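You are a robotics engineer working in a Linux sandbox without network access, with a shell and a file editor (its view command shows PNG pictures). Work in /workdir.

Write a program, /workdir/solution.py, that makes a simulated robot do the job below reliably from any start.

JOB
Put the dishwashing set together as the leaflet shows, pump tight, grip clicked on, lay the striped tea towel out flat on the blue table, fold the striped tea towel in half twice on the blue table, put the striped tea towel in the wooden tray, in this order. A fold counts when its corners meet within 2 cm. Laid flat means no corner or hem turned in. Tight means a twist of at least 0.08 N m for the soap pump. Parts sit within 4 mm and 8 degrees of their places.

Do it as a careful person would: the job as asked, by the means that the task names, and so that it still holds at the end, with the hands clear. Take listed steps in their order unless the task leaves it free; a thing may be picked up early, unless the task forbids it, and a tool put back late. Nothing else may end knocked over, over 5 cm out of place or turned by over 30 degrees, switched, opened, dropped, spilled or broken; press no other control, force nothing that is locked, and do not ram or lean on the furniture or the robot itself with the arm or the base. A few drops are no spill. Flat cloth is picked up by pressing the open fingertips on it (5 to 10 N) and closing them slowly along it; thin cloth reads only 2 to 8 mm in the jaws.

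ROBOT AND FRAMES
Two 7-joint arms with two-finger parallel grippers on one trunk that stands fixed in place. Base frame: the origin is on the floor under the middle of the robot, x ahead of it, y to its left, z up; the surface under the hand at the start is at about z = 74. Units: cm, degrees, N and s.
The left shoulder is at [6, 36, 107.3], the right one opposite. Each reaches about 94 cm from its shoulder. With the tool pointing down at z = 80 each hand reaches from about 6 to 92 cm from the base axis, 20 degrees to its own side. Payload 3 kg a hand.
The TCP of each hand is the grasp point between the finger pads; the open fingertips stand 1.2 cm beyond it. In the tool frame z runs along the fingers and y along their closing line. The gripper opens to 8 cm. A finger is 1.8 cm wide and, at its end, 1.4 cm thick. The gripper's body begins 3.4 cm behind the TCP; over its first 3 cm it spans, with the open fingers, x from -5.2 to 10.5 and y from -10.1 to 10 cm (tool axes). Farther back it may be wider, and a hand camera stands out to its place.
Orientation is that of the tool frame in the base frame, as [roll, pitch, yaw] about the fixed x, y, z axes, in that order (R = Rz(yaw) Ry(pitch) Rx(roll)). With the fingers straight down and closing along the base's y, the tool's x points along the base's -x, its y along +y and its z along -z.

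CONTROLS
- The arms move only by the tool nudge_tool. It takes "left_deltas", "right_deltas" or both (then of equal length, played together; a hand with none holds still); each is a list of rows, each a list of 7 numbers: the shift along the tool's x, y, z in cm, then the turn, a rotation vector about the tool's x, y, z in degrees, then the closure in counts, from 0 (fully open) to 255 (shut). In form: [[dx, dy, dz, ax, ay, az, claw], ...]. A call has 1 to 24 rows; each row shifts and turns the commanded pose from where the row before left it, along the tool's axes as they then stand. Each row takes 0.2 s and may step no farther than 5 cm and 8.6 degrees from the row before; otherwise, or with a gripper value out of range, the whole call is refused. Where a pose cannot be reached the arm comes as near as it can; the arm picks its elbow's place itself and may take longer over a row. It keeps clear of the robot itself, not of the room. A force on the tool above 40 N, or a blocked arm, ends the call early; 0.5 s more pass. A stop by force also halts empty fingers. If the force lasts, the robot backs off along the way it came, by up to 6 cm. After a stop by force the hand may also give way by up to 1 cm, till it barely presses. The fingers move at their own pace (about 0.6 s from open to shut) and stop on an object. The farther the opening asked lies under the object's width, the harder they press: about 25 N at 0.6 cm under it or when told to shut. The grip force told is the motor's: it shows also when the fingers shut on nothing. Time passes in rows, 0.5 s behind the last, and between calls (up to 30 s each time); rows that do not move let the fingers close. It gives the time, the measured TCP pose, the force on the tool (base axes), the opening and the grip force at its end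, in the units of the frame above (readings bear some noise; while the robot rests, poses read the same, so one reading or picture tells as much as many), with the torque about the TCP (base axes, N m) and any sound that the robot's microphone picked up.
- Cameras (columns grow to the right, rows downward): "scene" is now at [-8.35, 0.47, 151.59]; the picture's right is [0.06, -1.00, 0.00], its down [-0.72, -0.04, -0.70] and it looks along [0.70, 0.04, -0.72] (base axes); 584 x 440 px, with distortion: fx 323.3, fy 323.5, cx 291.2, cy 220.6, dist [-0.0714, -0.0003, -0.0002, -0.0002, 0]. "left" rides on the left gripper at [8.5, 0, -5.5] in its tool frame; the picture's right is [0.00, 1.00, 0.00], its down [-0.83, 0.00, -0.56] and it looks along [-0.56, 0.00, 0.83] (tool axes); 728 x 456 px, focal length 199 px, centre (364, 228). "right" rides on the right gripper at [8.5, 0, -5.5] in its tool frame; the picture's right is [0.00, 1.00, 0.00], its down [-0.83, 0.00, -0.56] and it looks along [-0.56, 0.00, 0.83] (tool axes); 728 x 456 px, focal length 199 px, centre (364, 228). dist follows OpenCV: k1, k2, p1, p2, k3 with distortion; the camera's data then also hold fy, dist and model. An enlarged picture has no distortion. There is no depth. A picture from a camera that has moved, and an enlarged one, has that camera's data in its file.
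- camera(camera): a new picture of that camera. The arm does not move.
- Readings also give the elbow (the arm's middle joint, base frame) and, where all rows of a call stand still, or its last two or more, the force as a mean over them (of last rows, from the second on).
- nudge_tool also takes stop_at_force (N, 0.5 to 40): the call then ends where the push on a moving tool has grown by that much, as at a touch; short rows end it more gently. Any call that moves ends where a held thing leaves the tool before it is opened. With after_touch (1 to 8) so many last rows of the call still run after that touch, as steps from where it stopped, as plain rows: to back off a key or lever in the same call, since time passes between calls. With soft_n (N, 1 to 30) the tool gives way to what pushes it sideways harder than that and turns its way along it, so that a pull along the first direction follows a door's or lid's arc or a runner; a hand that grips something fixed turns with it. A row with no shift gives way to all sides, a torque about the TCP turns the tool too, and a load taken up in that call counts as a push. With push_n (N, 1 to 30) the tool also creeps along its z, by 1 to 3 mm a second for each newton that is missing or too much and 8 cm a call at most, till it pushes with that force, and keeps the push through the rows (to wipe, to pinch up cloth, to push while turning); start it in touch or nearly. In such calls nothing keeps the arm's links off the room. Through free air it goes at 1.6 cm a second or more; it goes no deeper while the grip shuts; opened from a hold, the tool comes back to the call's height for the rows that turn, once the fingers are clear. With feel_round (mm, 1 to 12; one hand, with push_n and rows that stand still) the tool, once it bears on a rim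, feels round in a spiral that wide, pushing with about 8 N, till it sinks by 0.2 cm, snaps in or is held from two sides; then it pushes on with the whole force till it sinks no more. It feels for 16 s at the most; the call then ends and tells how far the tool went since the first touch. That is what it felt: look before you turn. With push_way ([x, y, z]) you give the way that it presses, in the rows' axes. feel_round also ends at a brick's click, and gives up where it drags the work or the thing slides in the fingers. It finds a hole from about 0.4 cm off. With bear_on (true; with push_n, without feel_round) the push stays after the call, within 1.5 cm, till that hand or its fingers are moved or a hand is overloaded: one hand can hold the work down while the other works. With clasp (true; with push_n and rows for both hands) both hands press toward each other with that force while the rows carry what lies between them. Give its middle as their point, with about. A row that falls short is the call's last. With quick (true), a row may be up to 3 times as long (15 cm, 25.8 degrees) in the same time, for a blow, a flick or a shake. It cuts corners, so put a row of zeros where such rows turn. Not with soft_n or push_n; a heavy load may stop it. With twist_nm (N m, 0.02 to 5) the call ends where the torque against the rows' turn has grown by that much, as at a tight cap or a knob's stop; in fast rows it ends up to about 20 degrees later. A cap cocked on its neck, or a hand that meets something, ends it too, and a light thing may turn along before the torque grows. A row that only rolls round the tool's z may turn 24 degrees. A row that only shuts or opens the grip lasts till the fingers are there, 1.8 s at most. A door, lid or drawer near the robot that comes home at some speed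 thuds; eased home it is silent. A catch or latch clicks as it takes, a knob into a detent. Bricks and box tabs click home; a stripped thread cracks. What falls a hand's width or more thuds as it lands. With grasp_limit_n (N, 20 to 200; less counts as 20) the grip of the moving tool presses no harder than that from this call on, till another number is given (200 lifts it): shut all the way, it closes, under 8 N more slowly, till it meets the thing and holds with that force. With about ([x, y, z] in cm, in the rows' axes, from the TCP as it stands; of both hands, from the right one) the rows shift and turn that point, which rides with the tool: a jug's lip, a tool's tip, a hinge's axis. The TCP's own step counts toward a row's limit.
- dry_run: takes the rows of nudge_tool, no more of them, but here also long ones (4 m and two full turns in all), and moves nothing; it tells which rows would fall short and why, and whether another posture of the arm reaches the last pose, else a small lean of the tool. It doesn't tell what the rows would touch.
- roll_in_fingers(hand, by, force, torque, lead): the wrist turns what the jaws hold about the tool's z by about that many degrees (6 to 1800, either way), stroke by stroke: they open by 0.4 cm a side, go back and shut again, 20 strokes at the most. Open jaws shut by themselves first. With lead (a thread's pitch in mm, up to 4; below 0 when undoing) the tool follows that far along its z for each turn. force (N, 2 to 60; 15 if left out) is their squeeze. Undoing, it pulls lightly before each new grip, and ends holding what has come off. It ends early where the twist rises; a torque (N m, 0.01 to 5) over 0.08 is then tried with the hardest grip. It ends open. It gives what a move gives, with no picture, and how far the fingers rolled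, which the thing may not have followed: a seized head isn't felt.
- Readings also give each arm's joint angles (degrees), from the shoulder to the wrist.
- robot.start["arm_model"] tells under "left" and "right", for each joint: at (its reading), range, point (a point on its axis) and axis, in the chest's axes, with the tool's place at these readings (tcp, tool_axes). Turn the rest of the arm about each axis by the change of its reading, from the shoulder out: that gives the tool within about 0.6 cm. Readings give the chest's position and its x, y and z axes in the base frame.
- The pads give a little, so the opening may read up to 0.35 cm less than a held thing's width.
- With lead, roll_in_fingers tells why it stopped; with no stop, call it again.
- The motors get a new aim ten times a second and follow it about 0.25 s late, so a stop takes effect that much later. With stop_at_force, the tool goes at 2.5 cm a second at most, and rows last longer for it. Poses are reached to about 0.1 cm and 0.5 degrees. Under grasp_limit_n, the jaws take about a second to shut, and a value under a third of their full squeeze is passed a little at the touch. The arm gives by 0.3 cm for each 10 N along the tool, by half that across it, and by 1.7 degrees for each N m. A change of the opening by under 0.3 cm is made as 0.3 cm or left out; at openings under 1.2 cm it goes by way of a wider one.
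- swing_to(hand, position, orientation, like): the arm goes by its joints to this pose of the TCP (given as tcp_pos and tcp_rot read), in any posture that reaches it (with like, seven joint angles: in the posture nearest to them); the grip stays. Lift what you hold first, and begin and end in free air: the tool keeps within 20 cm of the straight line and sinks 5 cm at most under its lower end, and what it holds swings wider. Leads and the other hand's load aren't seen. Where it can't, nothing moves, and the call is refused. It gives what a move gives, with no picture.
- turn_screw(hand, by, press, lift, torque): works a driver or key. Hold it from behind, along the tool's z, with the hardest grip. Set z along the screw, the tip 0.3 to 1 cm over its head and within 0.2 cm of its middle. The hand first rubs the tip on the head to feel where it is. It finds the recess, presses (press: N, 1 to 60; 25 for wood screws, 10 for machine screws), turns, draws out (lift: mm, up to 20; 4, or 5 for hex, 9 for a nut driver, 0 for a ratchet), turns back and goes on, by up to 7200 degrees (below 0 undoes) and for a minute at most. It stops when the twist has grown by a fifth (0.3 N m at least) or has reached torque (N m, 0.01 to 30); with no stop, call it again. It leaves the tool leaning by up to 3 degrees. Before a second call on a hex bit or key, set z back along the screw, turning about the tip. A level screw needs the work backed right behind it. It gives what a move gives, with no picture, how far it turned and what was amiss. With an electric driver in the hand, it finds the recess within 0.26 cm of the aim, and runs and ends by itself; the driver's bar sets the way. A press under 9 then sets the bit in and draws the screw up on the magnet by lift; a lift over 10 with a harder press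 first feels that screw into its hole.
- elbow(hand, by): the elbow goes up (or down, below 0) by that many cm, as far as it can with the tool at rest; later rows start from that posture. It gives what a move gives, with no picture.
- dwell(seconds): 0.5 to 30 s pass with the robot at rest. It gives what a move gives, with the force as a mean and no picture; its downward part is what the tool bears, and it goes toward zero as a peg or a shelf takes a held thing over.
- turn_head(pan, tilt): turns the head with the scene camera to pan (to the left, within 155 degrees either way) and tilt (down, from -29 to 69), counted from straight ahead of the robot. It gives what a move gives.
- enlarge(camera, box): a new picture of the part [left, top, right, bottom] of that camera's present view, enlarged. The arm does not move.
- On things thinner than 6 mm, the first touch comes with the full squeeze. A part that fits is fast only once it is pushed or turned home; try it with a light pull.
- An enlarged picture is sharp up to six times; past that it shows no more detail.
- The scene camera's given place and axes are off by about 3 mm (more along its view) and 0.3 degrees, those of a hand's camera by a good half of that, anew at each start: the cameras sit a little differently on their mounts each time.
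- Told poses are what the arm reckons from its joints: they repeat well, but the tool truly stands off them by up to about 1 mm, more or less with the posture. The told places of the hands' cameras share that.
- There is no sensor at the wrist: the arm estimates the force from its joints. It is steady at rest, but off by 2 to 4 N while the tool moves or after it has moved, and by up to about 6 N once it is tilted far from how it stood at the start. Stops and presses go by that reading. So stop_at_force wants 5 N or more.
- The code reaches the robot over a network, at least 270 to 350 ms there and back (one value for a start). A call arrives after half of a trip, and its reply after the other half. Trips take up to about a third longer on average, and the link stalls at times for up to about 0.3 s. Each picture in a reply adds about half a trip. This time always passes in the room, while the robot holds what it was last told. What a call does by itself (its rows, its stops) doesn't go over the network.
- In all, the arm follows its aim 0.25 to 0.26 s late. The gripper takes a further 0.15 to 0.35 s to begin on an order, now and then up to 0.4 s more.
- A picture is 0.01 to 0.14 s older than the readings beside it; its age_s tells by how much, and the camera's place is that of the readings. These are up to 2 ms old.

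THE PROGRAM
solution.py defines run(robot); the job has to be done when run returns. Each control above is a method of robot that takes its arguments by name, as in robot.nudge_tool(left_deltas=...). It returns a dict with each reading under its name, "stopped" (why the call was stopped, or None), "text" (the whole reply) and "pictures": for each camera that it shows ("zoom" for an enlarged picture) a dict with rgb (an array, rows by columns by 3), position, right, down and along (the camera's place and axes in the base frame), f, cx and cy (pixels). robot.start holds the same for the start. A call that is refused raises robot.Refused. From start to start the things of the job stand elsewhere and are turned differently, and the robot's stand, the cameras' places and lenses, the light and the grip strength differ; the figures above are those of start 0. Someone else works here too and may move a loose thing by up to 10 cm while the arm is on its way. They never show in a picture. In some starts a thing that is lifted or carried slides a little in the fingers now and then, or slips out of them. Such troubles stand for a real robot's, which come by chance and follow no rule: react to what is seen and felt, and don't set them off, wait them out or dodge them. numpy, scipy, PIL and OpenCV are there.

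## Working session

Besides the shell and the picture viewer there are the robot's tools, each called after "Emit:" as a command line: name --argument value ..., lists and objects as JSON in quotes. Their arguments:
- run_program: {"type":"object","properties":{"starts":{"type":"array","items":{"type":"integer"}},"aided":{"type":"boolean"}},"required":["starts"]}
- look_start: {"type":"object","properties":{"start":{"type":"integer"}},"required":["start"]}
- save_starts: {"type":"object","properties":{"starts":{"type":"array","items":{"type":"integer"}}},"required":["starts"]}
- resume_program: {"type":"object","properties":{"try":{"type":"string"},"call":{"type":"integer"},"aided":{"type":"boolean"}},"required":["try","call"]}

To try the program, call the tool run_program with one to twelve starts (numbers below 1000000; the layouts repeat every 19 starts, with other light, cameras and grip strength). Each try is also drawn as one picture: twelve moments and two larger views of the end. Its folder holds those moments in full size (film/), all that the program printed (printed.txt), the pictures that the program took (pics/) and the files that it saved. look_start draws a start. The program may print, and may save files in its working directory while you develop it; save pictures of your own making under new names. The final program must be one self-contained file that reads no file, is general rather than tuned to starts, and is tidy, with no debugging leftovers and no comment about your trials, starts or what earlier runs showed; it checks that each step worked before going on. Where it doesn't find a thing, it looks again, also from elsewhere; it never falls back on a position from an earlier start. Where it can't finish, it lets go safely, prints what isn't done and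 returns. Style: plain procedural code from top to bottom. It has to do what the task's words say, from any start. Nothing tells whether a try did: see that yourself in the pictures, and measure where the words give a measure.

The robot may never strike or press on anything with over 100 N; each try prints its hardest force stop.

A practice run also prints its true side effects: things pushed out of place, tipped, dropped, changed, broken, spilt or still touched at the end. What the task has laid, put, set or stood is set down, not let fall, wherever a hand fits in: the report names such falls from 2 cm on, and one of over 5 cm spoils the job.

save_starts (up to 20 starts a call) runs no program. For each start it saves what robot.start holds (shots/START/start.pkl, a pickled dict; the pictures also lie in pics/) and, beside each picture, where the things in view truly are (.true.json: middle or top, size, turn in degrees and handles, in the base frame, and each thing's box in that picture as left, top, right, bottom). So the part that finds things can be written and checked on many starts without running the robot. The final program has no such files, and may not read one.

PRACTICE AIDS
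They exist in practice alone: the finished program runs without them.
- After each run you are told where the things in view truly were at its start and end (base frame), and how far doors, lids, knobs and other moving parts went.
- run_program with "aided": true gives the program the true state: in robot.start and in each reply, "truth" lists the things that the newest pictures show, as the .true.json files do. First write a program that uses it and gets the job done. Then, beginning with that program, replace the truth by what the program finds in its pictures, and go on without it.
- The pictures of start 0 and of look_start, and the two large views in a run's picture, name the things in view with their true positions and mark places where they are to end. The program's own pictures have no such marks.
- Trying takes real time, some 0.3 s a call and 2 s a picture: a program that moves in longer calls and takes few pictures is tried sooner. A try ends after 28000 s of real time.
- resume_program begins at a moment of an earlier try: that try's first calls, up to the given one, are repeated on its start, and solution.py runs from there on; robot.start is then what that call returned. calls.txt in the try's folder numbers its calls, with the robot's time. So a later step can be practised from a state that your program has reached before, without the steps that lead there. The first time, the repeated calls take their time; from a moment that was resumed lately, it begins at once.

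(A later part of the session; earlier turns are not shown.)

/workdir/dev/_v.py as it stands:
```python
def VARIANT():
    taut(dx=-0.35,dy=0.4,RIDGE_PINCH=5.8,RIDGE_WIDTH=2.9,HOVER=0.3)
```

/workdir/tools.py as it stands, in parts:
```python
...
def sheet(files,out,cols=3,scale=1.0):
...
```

```bash
cd /workdir; cat dev/aid.py dev/towel.py; cat lg.sh ch.sh var.sh; nproc; free -g | head -2
```

```text
NAMES={'stoneware organizer':'organizer','drain insert':'insert','amber soap bottle':'bottle','brush cup':'cup','dish soap cake':'cake','pot brush head':'brush head','pot brush grip':'brush grip','pump stand':'stand'}
def tr(name): return [t for t in state['reading']['truth'] if t['name']==name]
def brief(t): return (t['centre'],t['yaw'],t['tilt'])
def show(tag,h='left'):
    r=state['reading']; n=pose_numbers(h,tool(h))
    print(tag,'t',r['t'],np.round(n,2).tolist(),'F',r[h+'_contact_force'],'T',r[h+'_ft_torque'],'w',r[h+'_grip_width'],r[h+'_gripper_force'],r['stopped'] or '',[l for l in r['text'].split('\n') if 'sound' in l or 'heard' in l or 'felt' in l] or '')
def joints(h='left'): return state['reading'][h+'_joint angles']
def zoom_box(c,P,rad,W,H):
    u,v=project(c,P); z=(np.array(P)-c['position'])@c['along']
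    hh=min(max(c['f']*rad/z,H/12),H/2); hw=hh*W/H
    u=np.clip(u,hw,W-hw); v=np.clip(v,hh,H-hh)
    return [int(b) for b in (u-hw,v-hh,u+hw,v+hh)]
def zoom_hand(h,P,rad):
    T=tool(h); R=T[:3,:3]
    c=dict(position=apply(T,[8.5,0,-5.5]),right=R@[0,1,0],down=R@[-.827,0,-.562],along=R@[-.562,0,.827],f=198.9,cx=364,cy=228)
    return state['robot'].enlarge(camera=h,box=zoom_box(c,P,rad,728,456))['pictures']['zoom']
def zoom_scene(P,rad):
    c={k:np.array(v) for k,v in state['scene'].items() if k in('position','right','down','along','f','cx','cy')}
    return state['robot'].enlarge(camera='scene',box=zoom_box(c,P,rad,584,440))['pictures']['zoom']
def aided_world():
    W=world['things']; W.clear(); pads=[]
    for t in state['reading']['truth']:
        if t['name'] in NAMES: W[NAMES[t['name']]]=shift(*t['centre'][:2],t['foot_top_z'][0])@turn(z=t['yaw'])
        if t['name']=='scouring pad': pads.append(shift(*t['centre'][:2],t['foot_top_z'][0])@turn(z=t['yaw']))
        if t['name']=='leaflet':
            F=shift(*t['centre'][:2],74)@turn(z=t['yaw'])
            world['fixed']=apply(F,[[a,-9.65+s*.4,s] for a in np.arange(-21,21.1,1.) for s in np.arange(0,26.6,1.)])
        if t['name']=='striped tea towel':
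            c=np.array(t['corners'])[:,:2]; m=c.mean(0)
            world['towel']=np.array([[*(m+(a+(b-a)*s-m)*k),74+h] for a,b in zip(c,np.roll(c,1,0)) for s in np.linspace(0,1,12) for k,h in ((1,1),(1,3),(.7,5),(.3,7))])
    if len(pads)==2: W['pink pad'],W['blue pad']=pads
    for t in tr('soap pump'): state['pump']=t
def begin(robot):
    state['robot']=robot; state['reading']=robot.start
    if 'scene' in robot.start.get('pictures',{}): state['scene']=robot.start['pictures']['scene']
    for h in ('left','right'):
        state['claw'][h]=claw_for(opening(h)) if robot.start[h+'_gripper_force']<5 else 255
TRUE={v:k for k,v in NAMES.items()}; TRUE.update({'pink pad':'scouring pad','blue pad':'scouring pad','pump':'soap pump','tray':'wooden tray'})
VERB={'find':0,'recheck':0,'plan':0,'grip':0,'above':0}
def truth_of(name,frame):
    c=middle_of(name,frame); T=[t for t in state['reading'].get('truth',[]) if t['name']==TRUE.get(name) and 'centre' in t]
    return (min(T,key=lambda t:np.linalg.norm(c-t['centre'])),c) if T else (None,c)
def err(name,frame):
    if frame is None: return 'none'
    t,c=truth_of(name,frame)
    if t is None: return '@'+fmt(c)
    e=c-t['centre']; s='e'+fmt(e@tool('left')[:3,:3])
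    if name in('organizer','insert','pink pad','blue pad'): s+=' y%.1f'%wrap(heading(frame[:,0])-t['yaw'],360 if name=='organizer' else 180)
    if t['tilt']>1 : s+=' tilt%d/%d'%(t['tilt'],np.degrees(np.arccos(np.clip(frame[2,2],-1,1))))
    return s
def fmt(a,n=2): return '['+' '.join('%.*f'%(n,x) for x in np.ravel(a))+']'
LOG=open('log.txt','w')
def say(*a):
    LOG.write('%6.1f '%state['reading']['t']+' '.join(str(x) for x in a)+'\n'); LOG.flush()
def sounds():
    r=state['reading']; return {k:v for k,v in r.items() if 'sound' in k or 'heard' in k or 'felt' in k or 'feel' in k} or ''
def note(kind,*a):
    r=state['reading']
    if kind in('find','recheck','target'): say(kind,a[0],'%.2f'%a[1],err(a[0],a[2]))
    elif kind=='way':
        if a[0]<0.3 or a[1]: say(kind,'%.1f'%a[0],a[1])
    elif kind=='calibrate': say(kind,fmt(a[0][2:]),fmt(a[1],3))
    elif kind=='plan': say(kind,a[0],'%.2f'%a[1],*[fmt(pose_numbers('left',p),0) for p in a[2:]])
    elif kind=='verify': say(kind,a[0],'%.2f'%a[1],err(a[0],a[2]),'off',fmt(a[3]),'lean %.2f %.0f'%a[4:])
    elif kind=='grip': say(kind,a[0],opening('left'),r['left_gripper_force'],'q',fmt(joints(),0))
    elif kind=='held':
        name,kept,score,d=a; H=tool('left'); say(kind,name,'w',opening('left'),'kin',err(name,H@state['held']),'%.2f %.2f slide %.2f'%(kept,score,d))
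    elif kind in('above','lowered','seated','feel'):
        t,_=truth_of(a[0],world['things'][a[0]] if kind=='seated' else tool('left')@state['held']); o=tr('stoneware organizer'); rel=''
        if t and o: rel=fmt(apply(inverse(shift(*o[0]['centre'][:2],74)@turn(z=o[0]['yaw'])),t['centre']))+' yaw %d tilt %d'%(t['yaw']-o[0]['yaw'],t['tilt'])
        say(kind,a[0],*['%.2f'%x for x in a[1:]],rel,'F',r['left_contact_force'],(r['stopped'] or '')[:50])
    else: say(kind,*a)
_command=command
def command(name,**k):
    r=_command(name,**k)
    extra=[l for l in r.get('text','').split('\n') if any(w in l for w in('sound','heard','click','thud','crack','left the','short'))]
    if extra or (r.get('stopped') and 'stop_at_force' not in k): say('   !',name,(r.get('stopped') or '')[:130],[e[:150] for e in extra if not e.startswith('stopped')])
    return r
import time
def tow():
    t=tr('striped tea towel')
    return (' '.join(fmt(c,1) for c in t[0]['own_corners'])+' open %s top %s D %.2f'%(t[0]['lies_open'],t[0]['top_z'],max(np.linalg.norm(np.subtract(a,b)) for a in t[0]['own_corners'] for b in t[0]['own_corners']))) if t else ''
NCH=[0]
def drawchart(view,ch,tips,half=(22,34),s=8):
    P=cloth_points(ch); c=(P.min(0)+P.max(0))/2
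    G=floor_grid((c[0]-half[0],c[0]+half[0]),(c[1]-half[1],c[1]+half[1]),1/s)[::-1,::-1][:2*half[0]*s,:2*half[1]*s]+[0,0,.2]
    im=sample(view['rgb'][:,:,::-1].copy(),project(view,G),cv2.BORDER_CONSTANT)
    px=lambda p:(int((c[1]-p[1]+half[1])*s),int((c[0]-p[0]+half[0])*s))
    for p in rim_points(ch)[::2]: cv2.circle(im,px(p),0,(255,0,0),-1)
    for t in tips:
        if t.score<.25: cv2.circle(im,px(t.place),3,(120,0,120),-1); continue
        col=(0,0,255) if t.score>CORNER_LIKE else (120,0,120)
        cv2.line(im,px(t.place),px(t.place+4*t.long),col,2); cv2.line(im,px(t.place),px(t.place+2*t.short),col,1)
        cv2.putText(im,'%d%s'%(100*t.score,'WY'[t.yellow]),px(t.place),0,.55,(0,0,0),2,cv2.LINE_AA)
    for t in tr('striped tea towel'):
        for k,q in enumerate(t['own_corners']): cv2.putText(im,str(k),(px(q)[0]-5,px(q)[1]+5),0,.55,(0,255,0),2)
    cv2.putText(im,'#%d t%d'%(NCH[0],state['reading']['t']),(3,16),0,.55,(255,255,255),1)
    cv2.imwrite('chart%02d.jpg'%NCH[0],im); NCH[0]+=1
_note=note
def note(kind,*a):
    if kind=='chart':
        say('chart #%d'%NCH[0],'area %.2f'%(a[1].cloth.sum()*CELL**2/LENGTH/WIDTH),tow()); drawchart(*a[:3])
    elif kind=='pressed': say(kind,*['%s z%.2f F%.1f'%(h[0],tool(h)[2,3],state['reading'][h+'_contact_force'][2]) for h in a])
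    elif kind=='pinch': say(kind,*[opening(h) for h in a],tow())
    elif kind=='layers': say(kind,*a,tow())
    elif kind=='ridge':
        say(kind,a[0],opening('left'),opening('right'),'z%.2f'%tool('left')[2,3],tow()); v=look('left',apply(tool('left'),[1.5,0,0.3]),5)
        cv2.imwrite('snap%03d.jpg'%NS[0],cv2.resize(v['rgb'][:,:,::-1],(480,300),interpolation=cv2.INTER_AREA)); NS[0]+=1
    elif kind=='span': say(kind,'%.1f'%a[0],state['reading']['left_contact_force'],state['reading']['right_contact_force'],tow())
    else: _note(kind,*a)
def true_world(T):
    t=[t.get('centre') or t['top'] for t in T if t['name'] in('tray','wooden tray')][0]; W=world['things']; W.clear()
    world['table']=(t[0]-20.1,t[0]+39.9),(t[1]-23,t[1]+97); W['tray']=shift(t[0],t[1],74); world['tray rim']=t[1]+11
    for t in T:
        if t['name']=='leaflet': W['leaflet']=shift(*t['centre'][:2],74)@turn(z=t['yaw']+90)@shift(x=-9.65)
        if t['name']=='pump stand': W['stand']=shift(*t['centre'][:2],74)@turn(z=t['yaw'])
def fresh_lenses():
    P={c:state['robot'].camera(camera=c) for c in('scene','left','right')}
    state['reading']=dict(state['reading'],pictures={c:P[c]['pictures'][c] for c in P}); learn_lenses()
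    return [t for c in P for t in P[c]['truth']]
def clear_table():
    """dev only: throws the parts off to the left"""
    play({hand: between(hand, tool(hand), PARKED[hand], count=24) for hand in PARKED})
    T=state['robot'].camera(camera='scene')['truth']; true_world(T); ty=world['things']['tray'][1,3]; f=world['table'][0][0]
    L=[t for t in T if t['name'] in TRUE.values() and t['name'] not in('wooden tray','pump stand') and (t['centre'][1]-ty<68 or 'organ' in t['name'])]
    for t in sorted(L,key=lambda t:-t['centre'][2]):
        c=np.array(t['centre']); yaw=t['yaw']; z=max(2*c[2]-74-1.8,75.5)
        if 'organ' in t['name']: c[:2]+=2.1*turn(z=yaw)[:2,0]; yaw+=90; z=76.6
        if 'pad' in t['name']: z=78
        if 'pump' in t['name']: z=76
        yaw=wrap(yaw+45,180)-45
        state['claw']['left']=claw_for(4 if 'organ' in t['name'] else 7.5)
        move('left',reaching('left',np.r_[c[:2],96],yaw),reaching('left',np.r_[c[:2],z],yaw)); set_fingers('left',0)
        move('left',reaching('left',np.r_[c[:2],96],yaw),reaching('left',np.array([max(f-8,22),ty+112,96]),-20)); set_fingers('left',8)
def clear_parts():
    """dev only: throws the loose parts off to the left and pretends they are seated"""
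    ty=world['things']['tray'][1,3]; f=world['table'][0][0]
    park('left'); T=state['robot'].camera(camera='scene')['truth']
    for n in SEATS:
        t=truth_of(n,world['things'][n])[0] if 0 else None
    L=[t for t in T if t['name'] in TRUE.values() and t['name'] not in('wooden tray','pump stand','stoneware organizer') and t['centre'][1]-ty<70]
    for t in sorted(L,key=lambda t:-t['centre'][2]):
        c=np.array(t['centre']); yaw=t['yaw']; z=max(2*c[2]-74-1.8,75.5)
        if 'pad' in t['name']: z=78
        if 'pump' in t['name']: z=76
        yaw=wrap(yaw+45,180)-45
        state['claw']['left']=claw_for(7.5)
        try:
            move('left',reaching('left',np.r_[c[:2],96],yaw),reaching('left',np.r_[c[:2],z],yaw)); set_fingers('left',0)
            move('left',reaching('left',np.r_[c[:2],96],yaw),reaching('left',np.array([max(f-8,22),ty+112,96]),-20)); set_fingers('left',8)
        except Setback as e: say('clear',e)
    for n in SEATS: world['things'][n]=seat_of(n)
NS=[0]
def snap(tag=''):
    c=np.mean([tool(h)[:3,3] for h in holding],axis=0) if holding else spot(17,22)
    c[2]=74+(c[2]-74)*.45
    v=look('scene',c,26 if len(holding)!=1 else 22); im=cv2.resize(v['rgb'][:,:,::-1],(400,300),interpolation=cv2.INTER_AREA)
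    cv2.putText(im,'s%d t%d %s'%(NS[0],state['reading']['t'],tag),(3,16),0,.55,(0,0,255),2); cv2.imwrite('snap%03d.jpg'%NS[0],im); NS[0]+=1
_carry=carry_cloth
import sys
def carry_cloth(goals,step=4.0,**o):
    if state['reading']['t']>LIMIT[0]: raise TimeoutError
    _carry(goals,step,**o); who=sys._getframe(1).f_code.co_name
    miss=[np.linalg.norm(tool(h)[:3,3]-g[:3,3]) for h,g in goals.items()]
    if max(miss)>1 and not o: say('  miss',who,fmt(miss,1))
    if who in SNAP and step<=2.0 or (who=="lay_down" and "lay_down" in SNAP and step==2.5): snap(who); say("  at",*[fmt(tool(h)[:3,3],1) for h in goals],tow(),'q',*[fmt(joints(h)[:3],0) for h in goals])
_release=release
def release(*h,**k):
    _release(*h,**k); say('released',h,k,tow())
LIMIT=[1e9]
SNAP=[]
_see=see_towel
def see_towel(*a,**k):
    if state['reading']['t']>LIMIT[0]: raise TimeoutError
    return _see(*a,**k)
#!/bin/bash
# lg.sh run pattern [starts]
r=$1; p=$2; shift 2
for d in runs/${r}_start*; do s=${d##*start}; if [ $# -gt 0 ] && [[ ! " $* " =~ " $s " ]]; then continue; fi; echo "== $s"; grep -E "$p" $d/log.txt | sed 's/-0\.00/0/g; s/0\.00\b/0/g; s/  */ /g' | cut -c1-${W:-170}; done
#!/bin/bash
# ch.sh RUN START [first last] [cols scale]: sheet of chart pictures
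rm -f v.png; python - "$@" <<'P'
import sys,glob; from tools import *
a=sys.argv[1:]; F=[f for s in a[1].split(',') for f in sorted(glob.glob(f'runs/{a[0]}_start{s}/chart*.jpg'))[int(a[2]) if len(a)>2 else 0:int(a[3]) if len(a)>3 else 99]]
sheet(F,'v.png',int(a[4]) if len(a)>4 else 4,float(a[5]) if len(a)>5 else .65)
P
#!/bin/bash
# var.sh EXPERIMENT 'python statement'
cd /workdir; printf 'def VARIANT():\n    %s\n' "$2" > dev/_v.py; ./mk.sh a-l dev/aid.py dev/towel.py dev/x.py dev/$1.py dev/_v.py
2
               total        used        free      shared  buff/cache   available
Mem:               3           0           3           0           0           3
```

```bash
cd /workdir && W=200 ./lg.sh 066 '>> (fold|put)|released|ridge|layers 24|chart|folded|pinch' 38 | tail -22; W=200 ./lg.sh 066 '>> (fold|put)|released|ridge|layers 24|chart|folded|pinch|!' 51 | tail -22
```

```text
1051.1 pinch 0.26 0.26 [76.1 26.6 74.3] [49.6 26.9 74.1] [47.7 -17.4 74.1] [73.6 -18.5 75.3] open 0.89 top 76.0 D 52.37
1073.5 released ('left', 'right') {} [64.6 27.0 74.3] [39.8 25.8 67.8] [38.7 -18.2 68.0] [64.4 -18.1 75.3] open 0.82 top 75.3 D 52.47
1100.4 chart #10 area 1.05 [76.6 26.9 74.3] [44.8 26.2 74.1] [45.1 -18.5 74.1] [76.4 -18.0 75.4] open 1.0 top 75.4 D 55.26
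1100.4 >> fold_across
1137.3 pinch 0.26 0.26 [76.8 24.5 74.3] [45.0 24.1 74.1] [45.1 -16.2 74.1] [76.4 -15.7 75.4] open 0.9 top 76.0 D 51.59
1158.0 released ('left', 'right') {'wipe': (0, -4.5)} [77.9 7.3 74.2] [46.2 10.6 74.1] [45.9 9.9 74.1] [73.4 3.6 74.1] open 0.52 top 75.2 D 32.11
1172.2 chart #11 area 0.53 [77.9 7.3 74.2] [46.2 10.6 74.1] [45.9 9.9 74.1] [73.4 3.6 74.1] open 0.52 top 75.2 D 32.11
1172.2 folded [23.5 32.4] [23.3 23.3 22.9 23.1 22.9 22.7 23.0 22.8 22.6 23.2 22.8 22.9] [32.2 32.0 31.8 32.0 32.0 32.0 31.8 31.8 32.0 32.2 32.0 32.2]
1172.2 >> fold_along
1199.7 pinch 0.7 [77.7 5.9 74.1] [46.2 9.2 74.1] [45.9 8.7 74.1] [72.9 2.7 74.1] open 0.47 top 76.2 D 31.92
1211.5 ridge 0 5.38 0.7 z75.56 [77.1 4.5 74.2] [46.3 8.3 74.2] [46.0 7.7 74.1] [72.3 1.7 74.1] open 0.46 top 80.3 D 31.26
1216.0 ridge 1 2.94 0.7 z76.07 [75.9 5.3 74.2] [47.8 8.9 74.3] [47.3 8.4 74.1] [71.4 2.2 74.1] open 0.44 top 80.3 D 28.77
1217.9 ridge 2 0.48 0.7 z76.12 [75.5 5.8 74.1] [47.9 8.9 74.3] [47.4 8.5 74.1] [71.0 2.5 74.1] open 0.43 top 80.3 D 28.23
1233.8 layers 24.2 1 0.51 0.7 [51.2 25.9 74.1] [50.6 25.6 76.0] [50.6 25.7 75.7] [51.8 23.9 75.4] open 0.25 top 76.9 D 2.46
1240.4 released ('left', 'right') {'wipe': (4.5, 0)} [51.2 25.9 74.1] [50.7 25.6 75.8] [50.6 25.6 75.6] [51.8 23.9 75.4] open 0.27 top 75.9 D 2.46
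1259.8 chart #12 area 0.26 [51.2 25.9 74.1] [50.7 25.6 75.8] [50.6 25.6 75.6] [51.8 23.9 75.4] open 0.27 top 75.9 D 2.46
1259.8 folded [23.2 16.2] [23.2 23.1 23.0 22.6 22.8 22.8 22.4 22.4 22.8 22.8 22.6 22.8] [16.0 16.2 16.2 16.4 16.2 16.2 16.2 16.2 16.2 16.2 16.2 16.2]
1259.8 >> put_in_tray
1282.3 pinch 0.29 [51.2 25.8 74.1] [50.9 25.6 75.8] [50.7 25.6 75.6] [51.8 23.8 75.3] open 0.24 top 77.5 D 2.41
1304.4 released ('right',) {} [69.6 -22.3 74.6] [68.6 -22.5 75.3] [68.7 -22.0 74.9] [67.2 -24.0 74.9] open 0.23 top 78.0 D 2.96
1311.7 chart #13 area 0.24 [69.6 -22.3 74.6] [68.6 -22.5 75.3] [68.7 -22.0 74.9] [67.2 -24.0 74.9] open 0.23 top 78.0 D 2.96
1311.7 folded [22.0 16.2] [21.5 21.4 21.4 21.5 21.4 20.9 20.8 20.8 20.5 20.4 20.1 20.2] [16.2 16.2 16.2 16.2 16.0 16.0 15.8 15.7 15.5 15.3 15.3 14.9]
 685.9 released ('left', 'right') {} [44.3 25.4 65.8] [67.5 25.0 74.1] [66.2 -19.5 74.1] [43.8 -18.4 64.3] open 0.75 top 75.3 D 50.64
 711.9 chart #3 area 1.04 [48.0 25.7 74.1] [79.4 25.1 74.1] [78.1 -19.4 74.1] [46.8 -18.8 74.1] open 1.0 top 75.1 D 54.68
 711.9 >> fold_across
 744.8 pinch 0.25 0.24 [48.1 23.8 74.1] [79.5 23.1 74.1] [78.1 -17.3 74.1] [46.8 -16.2 74.1] open 0.91 top 75.9 D 51.13
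 760.0 ! nudge_tool stopped in row 14 (left hand): the force on the tool passed its limit at 45 N (the readings are from after the stop); the commande []
 767.0 released ('left', 'right') {} [50.8 9.8 74.3] [82.1 7.6 74.1] [82.0 6.3 74.1] [50.8 9.3 74.1] open 0.5 top 76.0 D 31.40
 792.0 chart #4 area 0.51 [50.8 9.8 74.3] [82.1 7.6 74.1] [82.0 6.3 74.1] [50.8 9.3 74.1] open 0.5 top 76.0 D 31.40
 792.0 folded [22.9 32.7] [22.2 22.2 22.9 22.5 22.4 22.6 22.5 22.7 22.9 22.4 22.6 22.7] [31.5 31.7 31.9 32.1 32.0 31.6 31.7 31.7 31.5 31.5 31.6 31.8]
 792.0 >> fold_along
 810.5 pinch 0.3 [50.6 7.0 74.3] [81.8 4.9 74.1] [81.7 3.5 74.1] [50.7 6.7 74.1] open 0.45 top 77.0 D 31.30
 822.2 ridge 0 5.44 0.29 z75.45 [50.5 5.3 74.3] [81.3 4.3 74.1] [81.2 2.9 74.1] [50.6 5.0 74.1] open 0.43 top 80.7 D 30.82
 826.3 ridge 1 2.76 0.29 z75.85 [51.7 5.8 74.3] [80.1 5.0 74.1] [80.1 3.6 74.1] [51.8 5.6 74.1] open 0.41 top 80.7 D 28.49
 828.0 ridge 2 0.42 0.29 z75.86 [52.1 6.2 74.3] [79.7 5.4 74.1] [79.6 4.0 74.1] [52.0 5.8 74.1] open 0.4 top 80.7 D 27.70
 843.8 layers 24.2 1 0.43 0.3 [54.8 21.6 74.6] [57.1 23.3 74.2] [55.8 22.2 74.2] [55.1 20.9 74.4] open 0.23 top 77.4 D 3.13
 850.5 released ('left', 'right') {'wipe': (4.5, 0)} [56.5 20.7 74.5] [57.7 22.1 74.2] [56.5 20.8 74.2] [56.2 19.7 74.4] open 0.26 top 77.2 D 2.84
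 874.7 chart #5 area 0.26 [56.5 20.7 74.5] [57.7 22.1 74.2] [56.5 20.8 74.2] [56.2 19.7 74.4] open 0.26 top 77.2 D 2.84
 874.7 folded [23.5 16.7] [23.1 23.2 23.3 23.4 23.3 22.8 22.8 22.7 22.5 22.4 22.4 22.3] [15.2 15.8 16.2 16.2 16.4 16.4 16.4 16.4 16.3 16.7 16.8 16.2]
 874.7 >> put_in_tray
 898.4 pinch 0.24 [56.5 20.7 74.5] [57.7 22.1 74.2] [56.5 20.8 74.2] [56.2 19.7 74.5] open 0.24 top 78.5 D 2.85
 918.8 released ('right',) {} [72.9 -23.3 75.1] [75.1 -23.6 74.7] [73.1 -22.7 74.7] [71.6 -22.9 74.9] open 0.26 top 79.4 D 3.57
 925.7 chart #6 area 0.25 [72.9 -23.3 75.1] [75.1 -23.6 74.7] [73.1 -22.7 74.7] [71.6 -22.9 74.9] open 0.26 top 79.4 D 3.57
 925.7 folded [24.7 16.1] [22.1 22.2 22.6 22.4 23.0 23.5 23.6 24.0 24.0 24.3 24.2 24.9] [15.9 16.2 16.0 15.7 15.8 15.6 15.1 15.0 14.5 13.9 13.8 12.7]
```

```bash
cd /workdir && W=150 ./lg.sh 066 '>> (open|spread|fold)|span|chart|pinch|tip|SETB' 41 45 46 50 | sed -E 's/ top [0-9.]+ D [0-9.]+//; s/\[[-0-9. ]+\] \[[-0-9. ]+\] \[[-0-9. ]+\] \[[-0-9. ]+\]//' | awk '/^==/{n=0} {n++; if(n<34) printf "%s | ", $0; if(n==34) print ""}' | cut -c1-1500
```

```text
== 41 |  719.4 chart #0 area 0.23  open 0.2 |  719.4 >> open_out |  719.4 tip [73.2 -8.7] 0.41 |  738.5 pinch 0.67  open 0.19 |  769.2 chart #1 area 0.26  open 0.27 |  769.2 >> open_out |  769.2 tip [58.0 -15.1] 0.96 |  786.8 pinch 0.33  open 0.26 |  806.7 chart #2 area 0.48  open 0.46 |  806.7 tip [57.4 -2.1] 1.00 |  819.6 pinch 0.67  open 0.48 |  836.2 span 53.5 [-1.6, -6.7, -0.2] [2.3, 8.0, 2.3]  open 0.2 |  853.7 chart #3 area 0.46  open 0.47 |  853.7 tip [51.4 7.1] 0.94 |  867.0 pinch 0.37  open 0.47 |  879.3 span 53.6 [-2.0, -5.5, -0.4] [0.5, 5.2, 1.6]  open 0.22 |  896.0 chart #4 area 0.52  open 0.49 |  896.0 tip [55.4 -2.3] 0.96 |  908.4 pinch 0.33  open 0.47 |  918.8 span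 43.2 [-1.3, -3.5, 0.0] [-0.1, 4.3, 0.8]  open 0.11 |  919.8 >> spread |  959.3 chart #5 area 1.05  open 1.0 |  959.3 >> fold_across |  994.0 pinch 0.26 0.22  open 0.9 | 1032.8 chart #6 area 0.53  open 0.5 | 1032.8 >> fold_along | 1056.8 pinch 0.81  open 0.47 | 1078.5 SETBACK the fingers did not get both layers of the towel | 1103.5 chart #7 area 0.45  open 0.46 | 1103.5 >> open_out | 1103.5 tip [48.6 7.5] 1.00 | 1123.1 pinch 0.63  open 0.42 | 
== 45 |  596.2 chart #0 area 0.19  open 0.16 |  596.2 >> open_out |  596.2 tip [36.2 -13.8] 0.58 |  613.6 pinch 0.65  open 0.15 |  644.6 chart #1 area 0.45  open 0.41 |  644.6 >> open_out |  644.6 tip [39.0 12.0] 0.97 |  662.0 pinch 0.32  open 0.38 |  680.6 chart #2 area 0.52  open 0.45 |  680.6 tip [44.6 3.0] 0.51 |  691.8 pinch 0.65  open 0.41 |  706.0 span 39.2 [1.4, -3.4, 0.8] [1.8, 2.2, -1.0]  open 0.22 |  707.0 >> spread |  772.3 SETBACK the towel was not seen |  812.2 SETBACK the towel was not seen |  850.0 SETBACK the towel was not seen |  889.0 SETBACK the towel was not seen |  928.2 SETBACK the towel was not seen |  967.7 SETBACK the towel was not seen | 1006.0 SETBACK the towel was not seen | 1043.6 SETBACK the towel was not seen | 1083.2 SETBACK the towel was not seen | 1120.8 SETBACK the towel was not seen | 1159.0 SETBACK the towel was not seen | 1201.5 SETBACK the towel was not seen | 1240.6 SETBACK the towel was not seen | 1277.7 SETBACK the towel was not seen | 1315.2 SETBACK the towel was not seen | 1353.3 SETBACK the towel was not seen | 1392.1 SETBACK the towel was not seen | 1429.3 SETBACK the towel was not seen | 1465.8 SETBACK the towel was not seen | 
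== 46 |  578.8 chart #0 area 0.21  open 0.19 |  578.8 >> open_out |  578.8 tip [64.5 -12.0] 0.44 |  596.9 pinch 0.37  open 0.19 |  624.1 chart #1 area 0.31  open 0.29 |  624.1 >> open_out |  624.1 tip [43.3 -4.0] 0.53 |  645.1 pinch 0.5  open 0.27 |  673.6 chart #2 area 0.39  open 0.36 |  673.6 >> open_out |  673.6 tip [34.5 4.4] 0.82 |  692.6 pinch 0.59  open 0.33 |  711.7 chart #3 area 0.43  open 0.38 |  711.7 tip [30.9 -5.6] 0.78 |  725.0 pinch 0.68  open 0.35 |  739.5 span 42.2 [-2.8, -4.9, -0.3] [1.3, 0.6, 0.4]  open 0.17 |  740.6 >> spread |  800.5 SETBACK the towel was not seen |  839.5 SETBACK the towel was not seen |  878.5 SETBACK the towel was not seen |  915.6 SETBACK the towel was not seen |  954.0 SETBACK the towel was not seen |  990.5 SETBACK the towel was not seen | 1029.3 SETBACK the towel was not seen | 1067.8 SETBACK the towel was not seen | 1105.1 SETBACK the towel was not seen | 1143.2 SETBACK the towel was not seen | 1181.6 SETBACK the towel was not seen | 1217.6 SETBACK the towel was not seen | 1256.7 SETBACK the towel was not seen | 1295.3 SETBACK the towel was not seen | 1335.0 SETBACK the towel was not seen | 
== 50 |  560.0 SETBACK the left hand was stopped on its way: stopped in row 7 (left hand): the held thing left the tool; the commanded pose is now the measure |  658.0 chart #0 area 0.20  open 0.19 |  658.0 >> open_out |  658.0 tip [60.5 -13.5] 0.69 |  680.0 pinch 0.28  open 0.17 |  708.5 chart #1 area 0.53  open 0.49 |  708.5 >> open_out |  708.5 tip [47.7 -11.5] 0.96 |  729.4 pinch 0.28  open 0.46 |  750.1 chart #2 area 0.47  open 0.39 |  750.1 tip [56.7 -9.3] 1.00 |  762.7 pinch 0.57  open 0.38 |  775.1 span 53.2 [1.4, -3.4, -0.9] [0.0, 5.0, -0.9]  open 0.19 |  791.6 chart #3 area 0.54  open 0.51 |  791.6 tip [39.1 -10.3] 0.96 |  803.4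 pinch 0.35  open 0.48 |  813.6 span 43.1 [-3.9, -2.9, -0.1] [0.4, 3.0, -0.9]  open 0.09 |  814.8 >> spread |  856.1 chart #4 area 0.97  open 0.94 |  876.8 pinch 0.17 0.0  open 0.91 |  892.6 pinch 0.25  open 0.87 |  901.7 span 43.5 [-0.4, -3.9, 1.0] [0.3, 5.3, -1.4]  open 0.07 |  902.7 >> spread |  942.9 chart #5 area 0.98  open 0.94 |  964.8 pinch 0.47 0.0  open 0.91 |  981.4 pinch 0.28  open 0.86 |  991.1 span 43.6 [-0.7, -2.8, 0.8] [0.2, 3.2, -1.2]  open 0.09 |  992.1 >> spread | 1031.9 chart #6 area 0.98  open 0.94 | 1051.8 pinch 0.3 0.0  open 0.91 | 1067.2 pinch 0.57  open 0.91 | 1068.7 SETBACK the towel slipped or was held fast: None | 
```

```bash
cd /workdir && for s in 41 45 46 50; do echo == $s; grep -E 'span|released|pinch|chart' runs/066_start$s/log.txt | tail -5 | cut -c1-210; done; echo; for s in 38 47 51; do grep -B1 -A1 '>> spread' runs/066_start$s/log.txt | grep span | head -2| cut -c1-200; done; rm -f v.png; python - <<'P'
from tools import *; import glob
F=[sorted(glob.glob(f'runs/066_start{s}/chart*.jpg'))[k] for s,k in ((41,-1),(45,-1),(46,-1),(50,-1),(50,5),(47,-1),(38,10),(38,11),(51,5))]
sheet(F,'v.png',3,.75)
P
```

```text
== 41
1954.3 released ('left',) {} [46.6 -35.4 77.8] [68.1 -22.0 75.2] [48.4 12.5 74.1] [59.8 1.5 75.2] open 0.46 top 79.1 D 48.08
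1958.3 chart #24 area 0.48 [46.6 -35.5 77.8] [68.1 -22.0 75.2] [48.4 12.5 74.1] [59.8 1.5 75.2] open 0.46 top 79.2 D 48.18
1970.7 pinch 0.55 [46.6 -35.4 77.8] [68.1 -22.0 75.2] [48.4 8.6 74.1] [59.8 1.5 75.2] open 0.44 top 79.2 D 44.19
1982.7 span 40.7 [0.8, -6.2, -0.7] [0.3, 6.4, 2.2] [58.9 -29.6 112.4] [63.1 -13.1 92.5] [63.6 12.6 110.1] [58.0 9.3 96.7] open 0.16 top 114.0 D 42.52
1995.9 released ('left', 'right') {} [43.5 -36.8 2.6] [25.1 -18.6 0.1] [52.3 -0.9 0.7] [55.7 -10.4 0.6] open 0.48 top 4.8 D 37.01
== 45
 662.0 pinch 0.32 [50.3 -0.5 74.1] [44.8 8.0 74.0] [50.1 -18.6 75.1] [47.6 -33.8 74.6] open 0.38 top 78.9 D 41.90
 680.6 chart #2 area 0.52 [50.3 -16.1 75.4] [44.9 -33.8 82.0] [41.5 1.1 75.4] [46.4 1.1 74.1] open 0.45 top 83.9 D 35.81
 691.8 pinch 0.65 [50.2 -16.1 76.0] [44.9 -33.7 82.0] [41.5 -3.3 77.7] [44.1 -2.2 74.1] open 0.41 top 83.9 D 32.49
 706.0 span 39.2 [1.4, -3.4, 0.8] [1.8, 2.2, -1.0] [43.4 -6.7 91.9] [44.8 -14.1 111.8] [45.3 25.9 115.4] [46.0 24.3 109.8] open 0.22 top 115.4 D 40.23
 719.2 released ('left', 'right') {} [7.5 4.1 16.5] [17.9 -12.2 4.7] [38.0 -9.4 0.6] [31.1 13.8 1.4] open 0.46 top 16.5 D 36.95
== 46
 692.6 pinch 0.59 [44.7 -6.5 74.1] [38.2 1.6 74.1] [48.9 -21.7 74.1] [40.9 -43.3 74.6] open 0.33 top 79.8 D 44.98
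 711.7 chart #3 area 0.43 [35.0 -17.4 76.5] [39.2 -37.2 81.1] [44.7 -6.5 74.3] [42.1 -1.1 74.1] open 0.38 top 83.9 D 36.89
 725.0 pinch 0.68 [36.2 -17.1 77.0] [39.2 -37.2 81.2] [45.4 -6.7 74.3] [43.1 -1.6 74.1] open 0.35 top 83.9 D 36.51
 739.5 span 42.2 [-2.8, -4.9, -0.3] [1.3, 0.6, 0.4] [41.7 -14.2 89.0] [41.7 -24.2 110.5] [42.6 19.7 104.5] [38.9 20.7 102.9] open 0.17 top 114.6 D 45.62
 753.9 released ('left', 'right') {} [14.5 -3.7 10.7] [20.4 -24.7 0.6] [43.4 -1.9 0.6] [18.9 16.0 5.5] open 0.46 top 10.7 D 41.02
== 50
1512.7 released ('left',) {} [42.0 -5.2 74.1] [34.9 4.4 74.6] [51.0 -29.8 74.1] [34.6 -44.3 75.5] open 0.44 top 79.0 D 48.71
1516.7 chart #15 area 0.45 [42.0 -5.2 74.1] [34.9 4.4 74.6] [51.0 -29.8 74.1] [34.5 -44.3 75.5] open 0.44 top 79.0 D 48.71
1527.4 pinch 0.5 [42.1 -5.3 74.2] [35.9 0.8 74.1] [51.0 -29.8 74.1] [34.4 -44.3 75.5] open 0.42 top 79.1 D 45.15
1539.1 span 44.4 [-0.4, -3.5, -0.2] [-0.9, 3.4, -0.5] [43.8 -0.4 98.2] [47.7 4.5 109.3] [47.7 -24.5 93.6] [47.3 -41.4 110.6] open 0.18 top 114.0 D 45.92
1552.1 released ('left', 'right') {} [21.4 1.9 6.4] [26.2 5.6 0.8] [21.7 -8.7 0.9] [37.7 -28.1 0.6] open 0.36 top 6.4 D 35.61

 851.8 span 43.1 [1.5, -3.5, 1.9] [-0.2, 4.0, -0.2] [56.8 25.6 86.2] [54.7 25.6 110.8] [57.6 -19.3 110.0] [58.2 -17.0 88.9] open 0.1 top 113.8 D 50.82
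 917.9 span 42.8 [0.1, -2.4, 2.1] [0.5, 3.1, -0.5] [56.1 26.7 86.2] [55.5 26.1 110.1] [55.4 -19.2 110.2] [58.8 -17.2 87.3] open 0.08 top 113.6 D 51.80
 714.3 span 42.7 [-1.4, -5.7, -1.2] [0.0, 5.6, -2.6] [56.2 -3.8 110.0] [58.7 -10.7 90.1] [57.9 -51.5 94.6] [57.1 -46.9 103.2] open 0.14 top 114.0 D 50.15
 988.5 span 43.2 [-1.8, -5.5, -1.4] [0.2, 6.2, -1.6] [56.5 -48.4 86.4] [55.1 -49.7 110.3] [55.8 -3.9 110.2] [56.3 -3.8 86.3] open 0.07 top 113.8 D 51.81
 672.5 span 43.1 [-1.8, -5.4, 1.2] [-0.2, 4.5, -0.6] [61.1 25.4 110.5] [58.9 23.4 86.4] [57.8 -18.9 87.1] [60.9 -20.1 110.2] open 0.08 top 113.9 D 50.21
```

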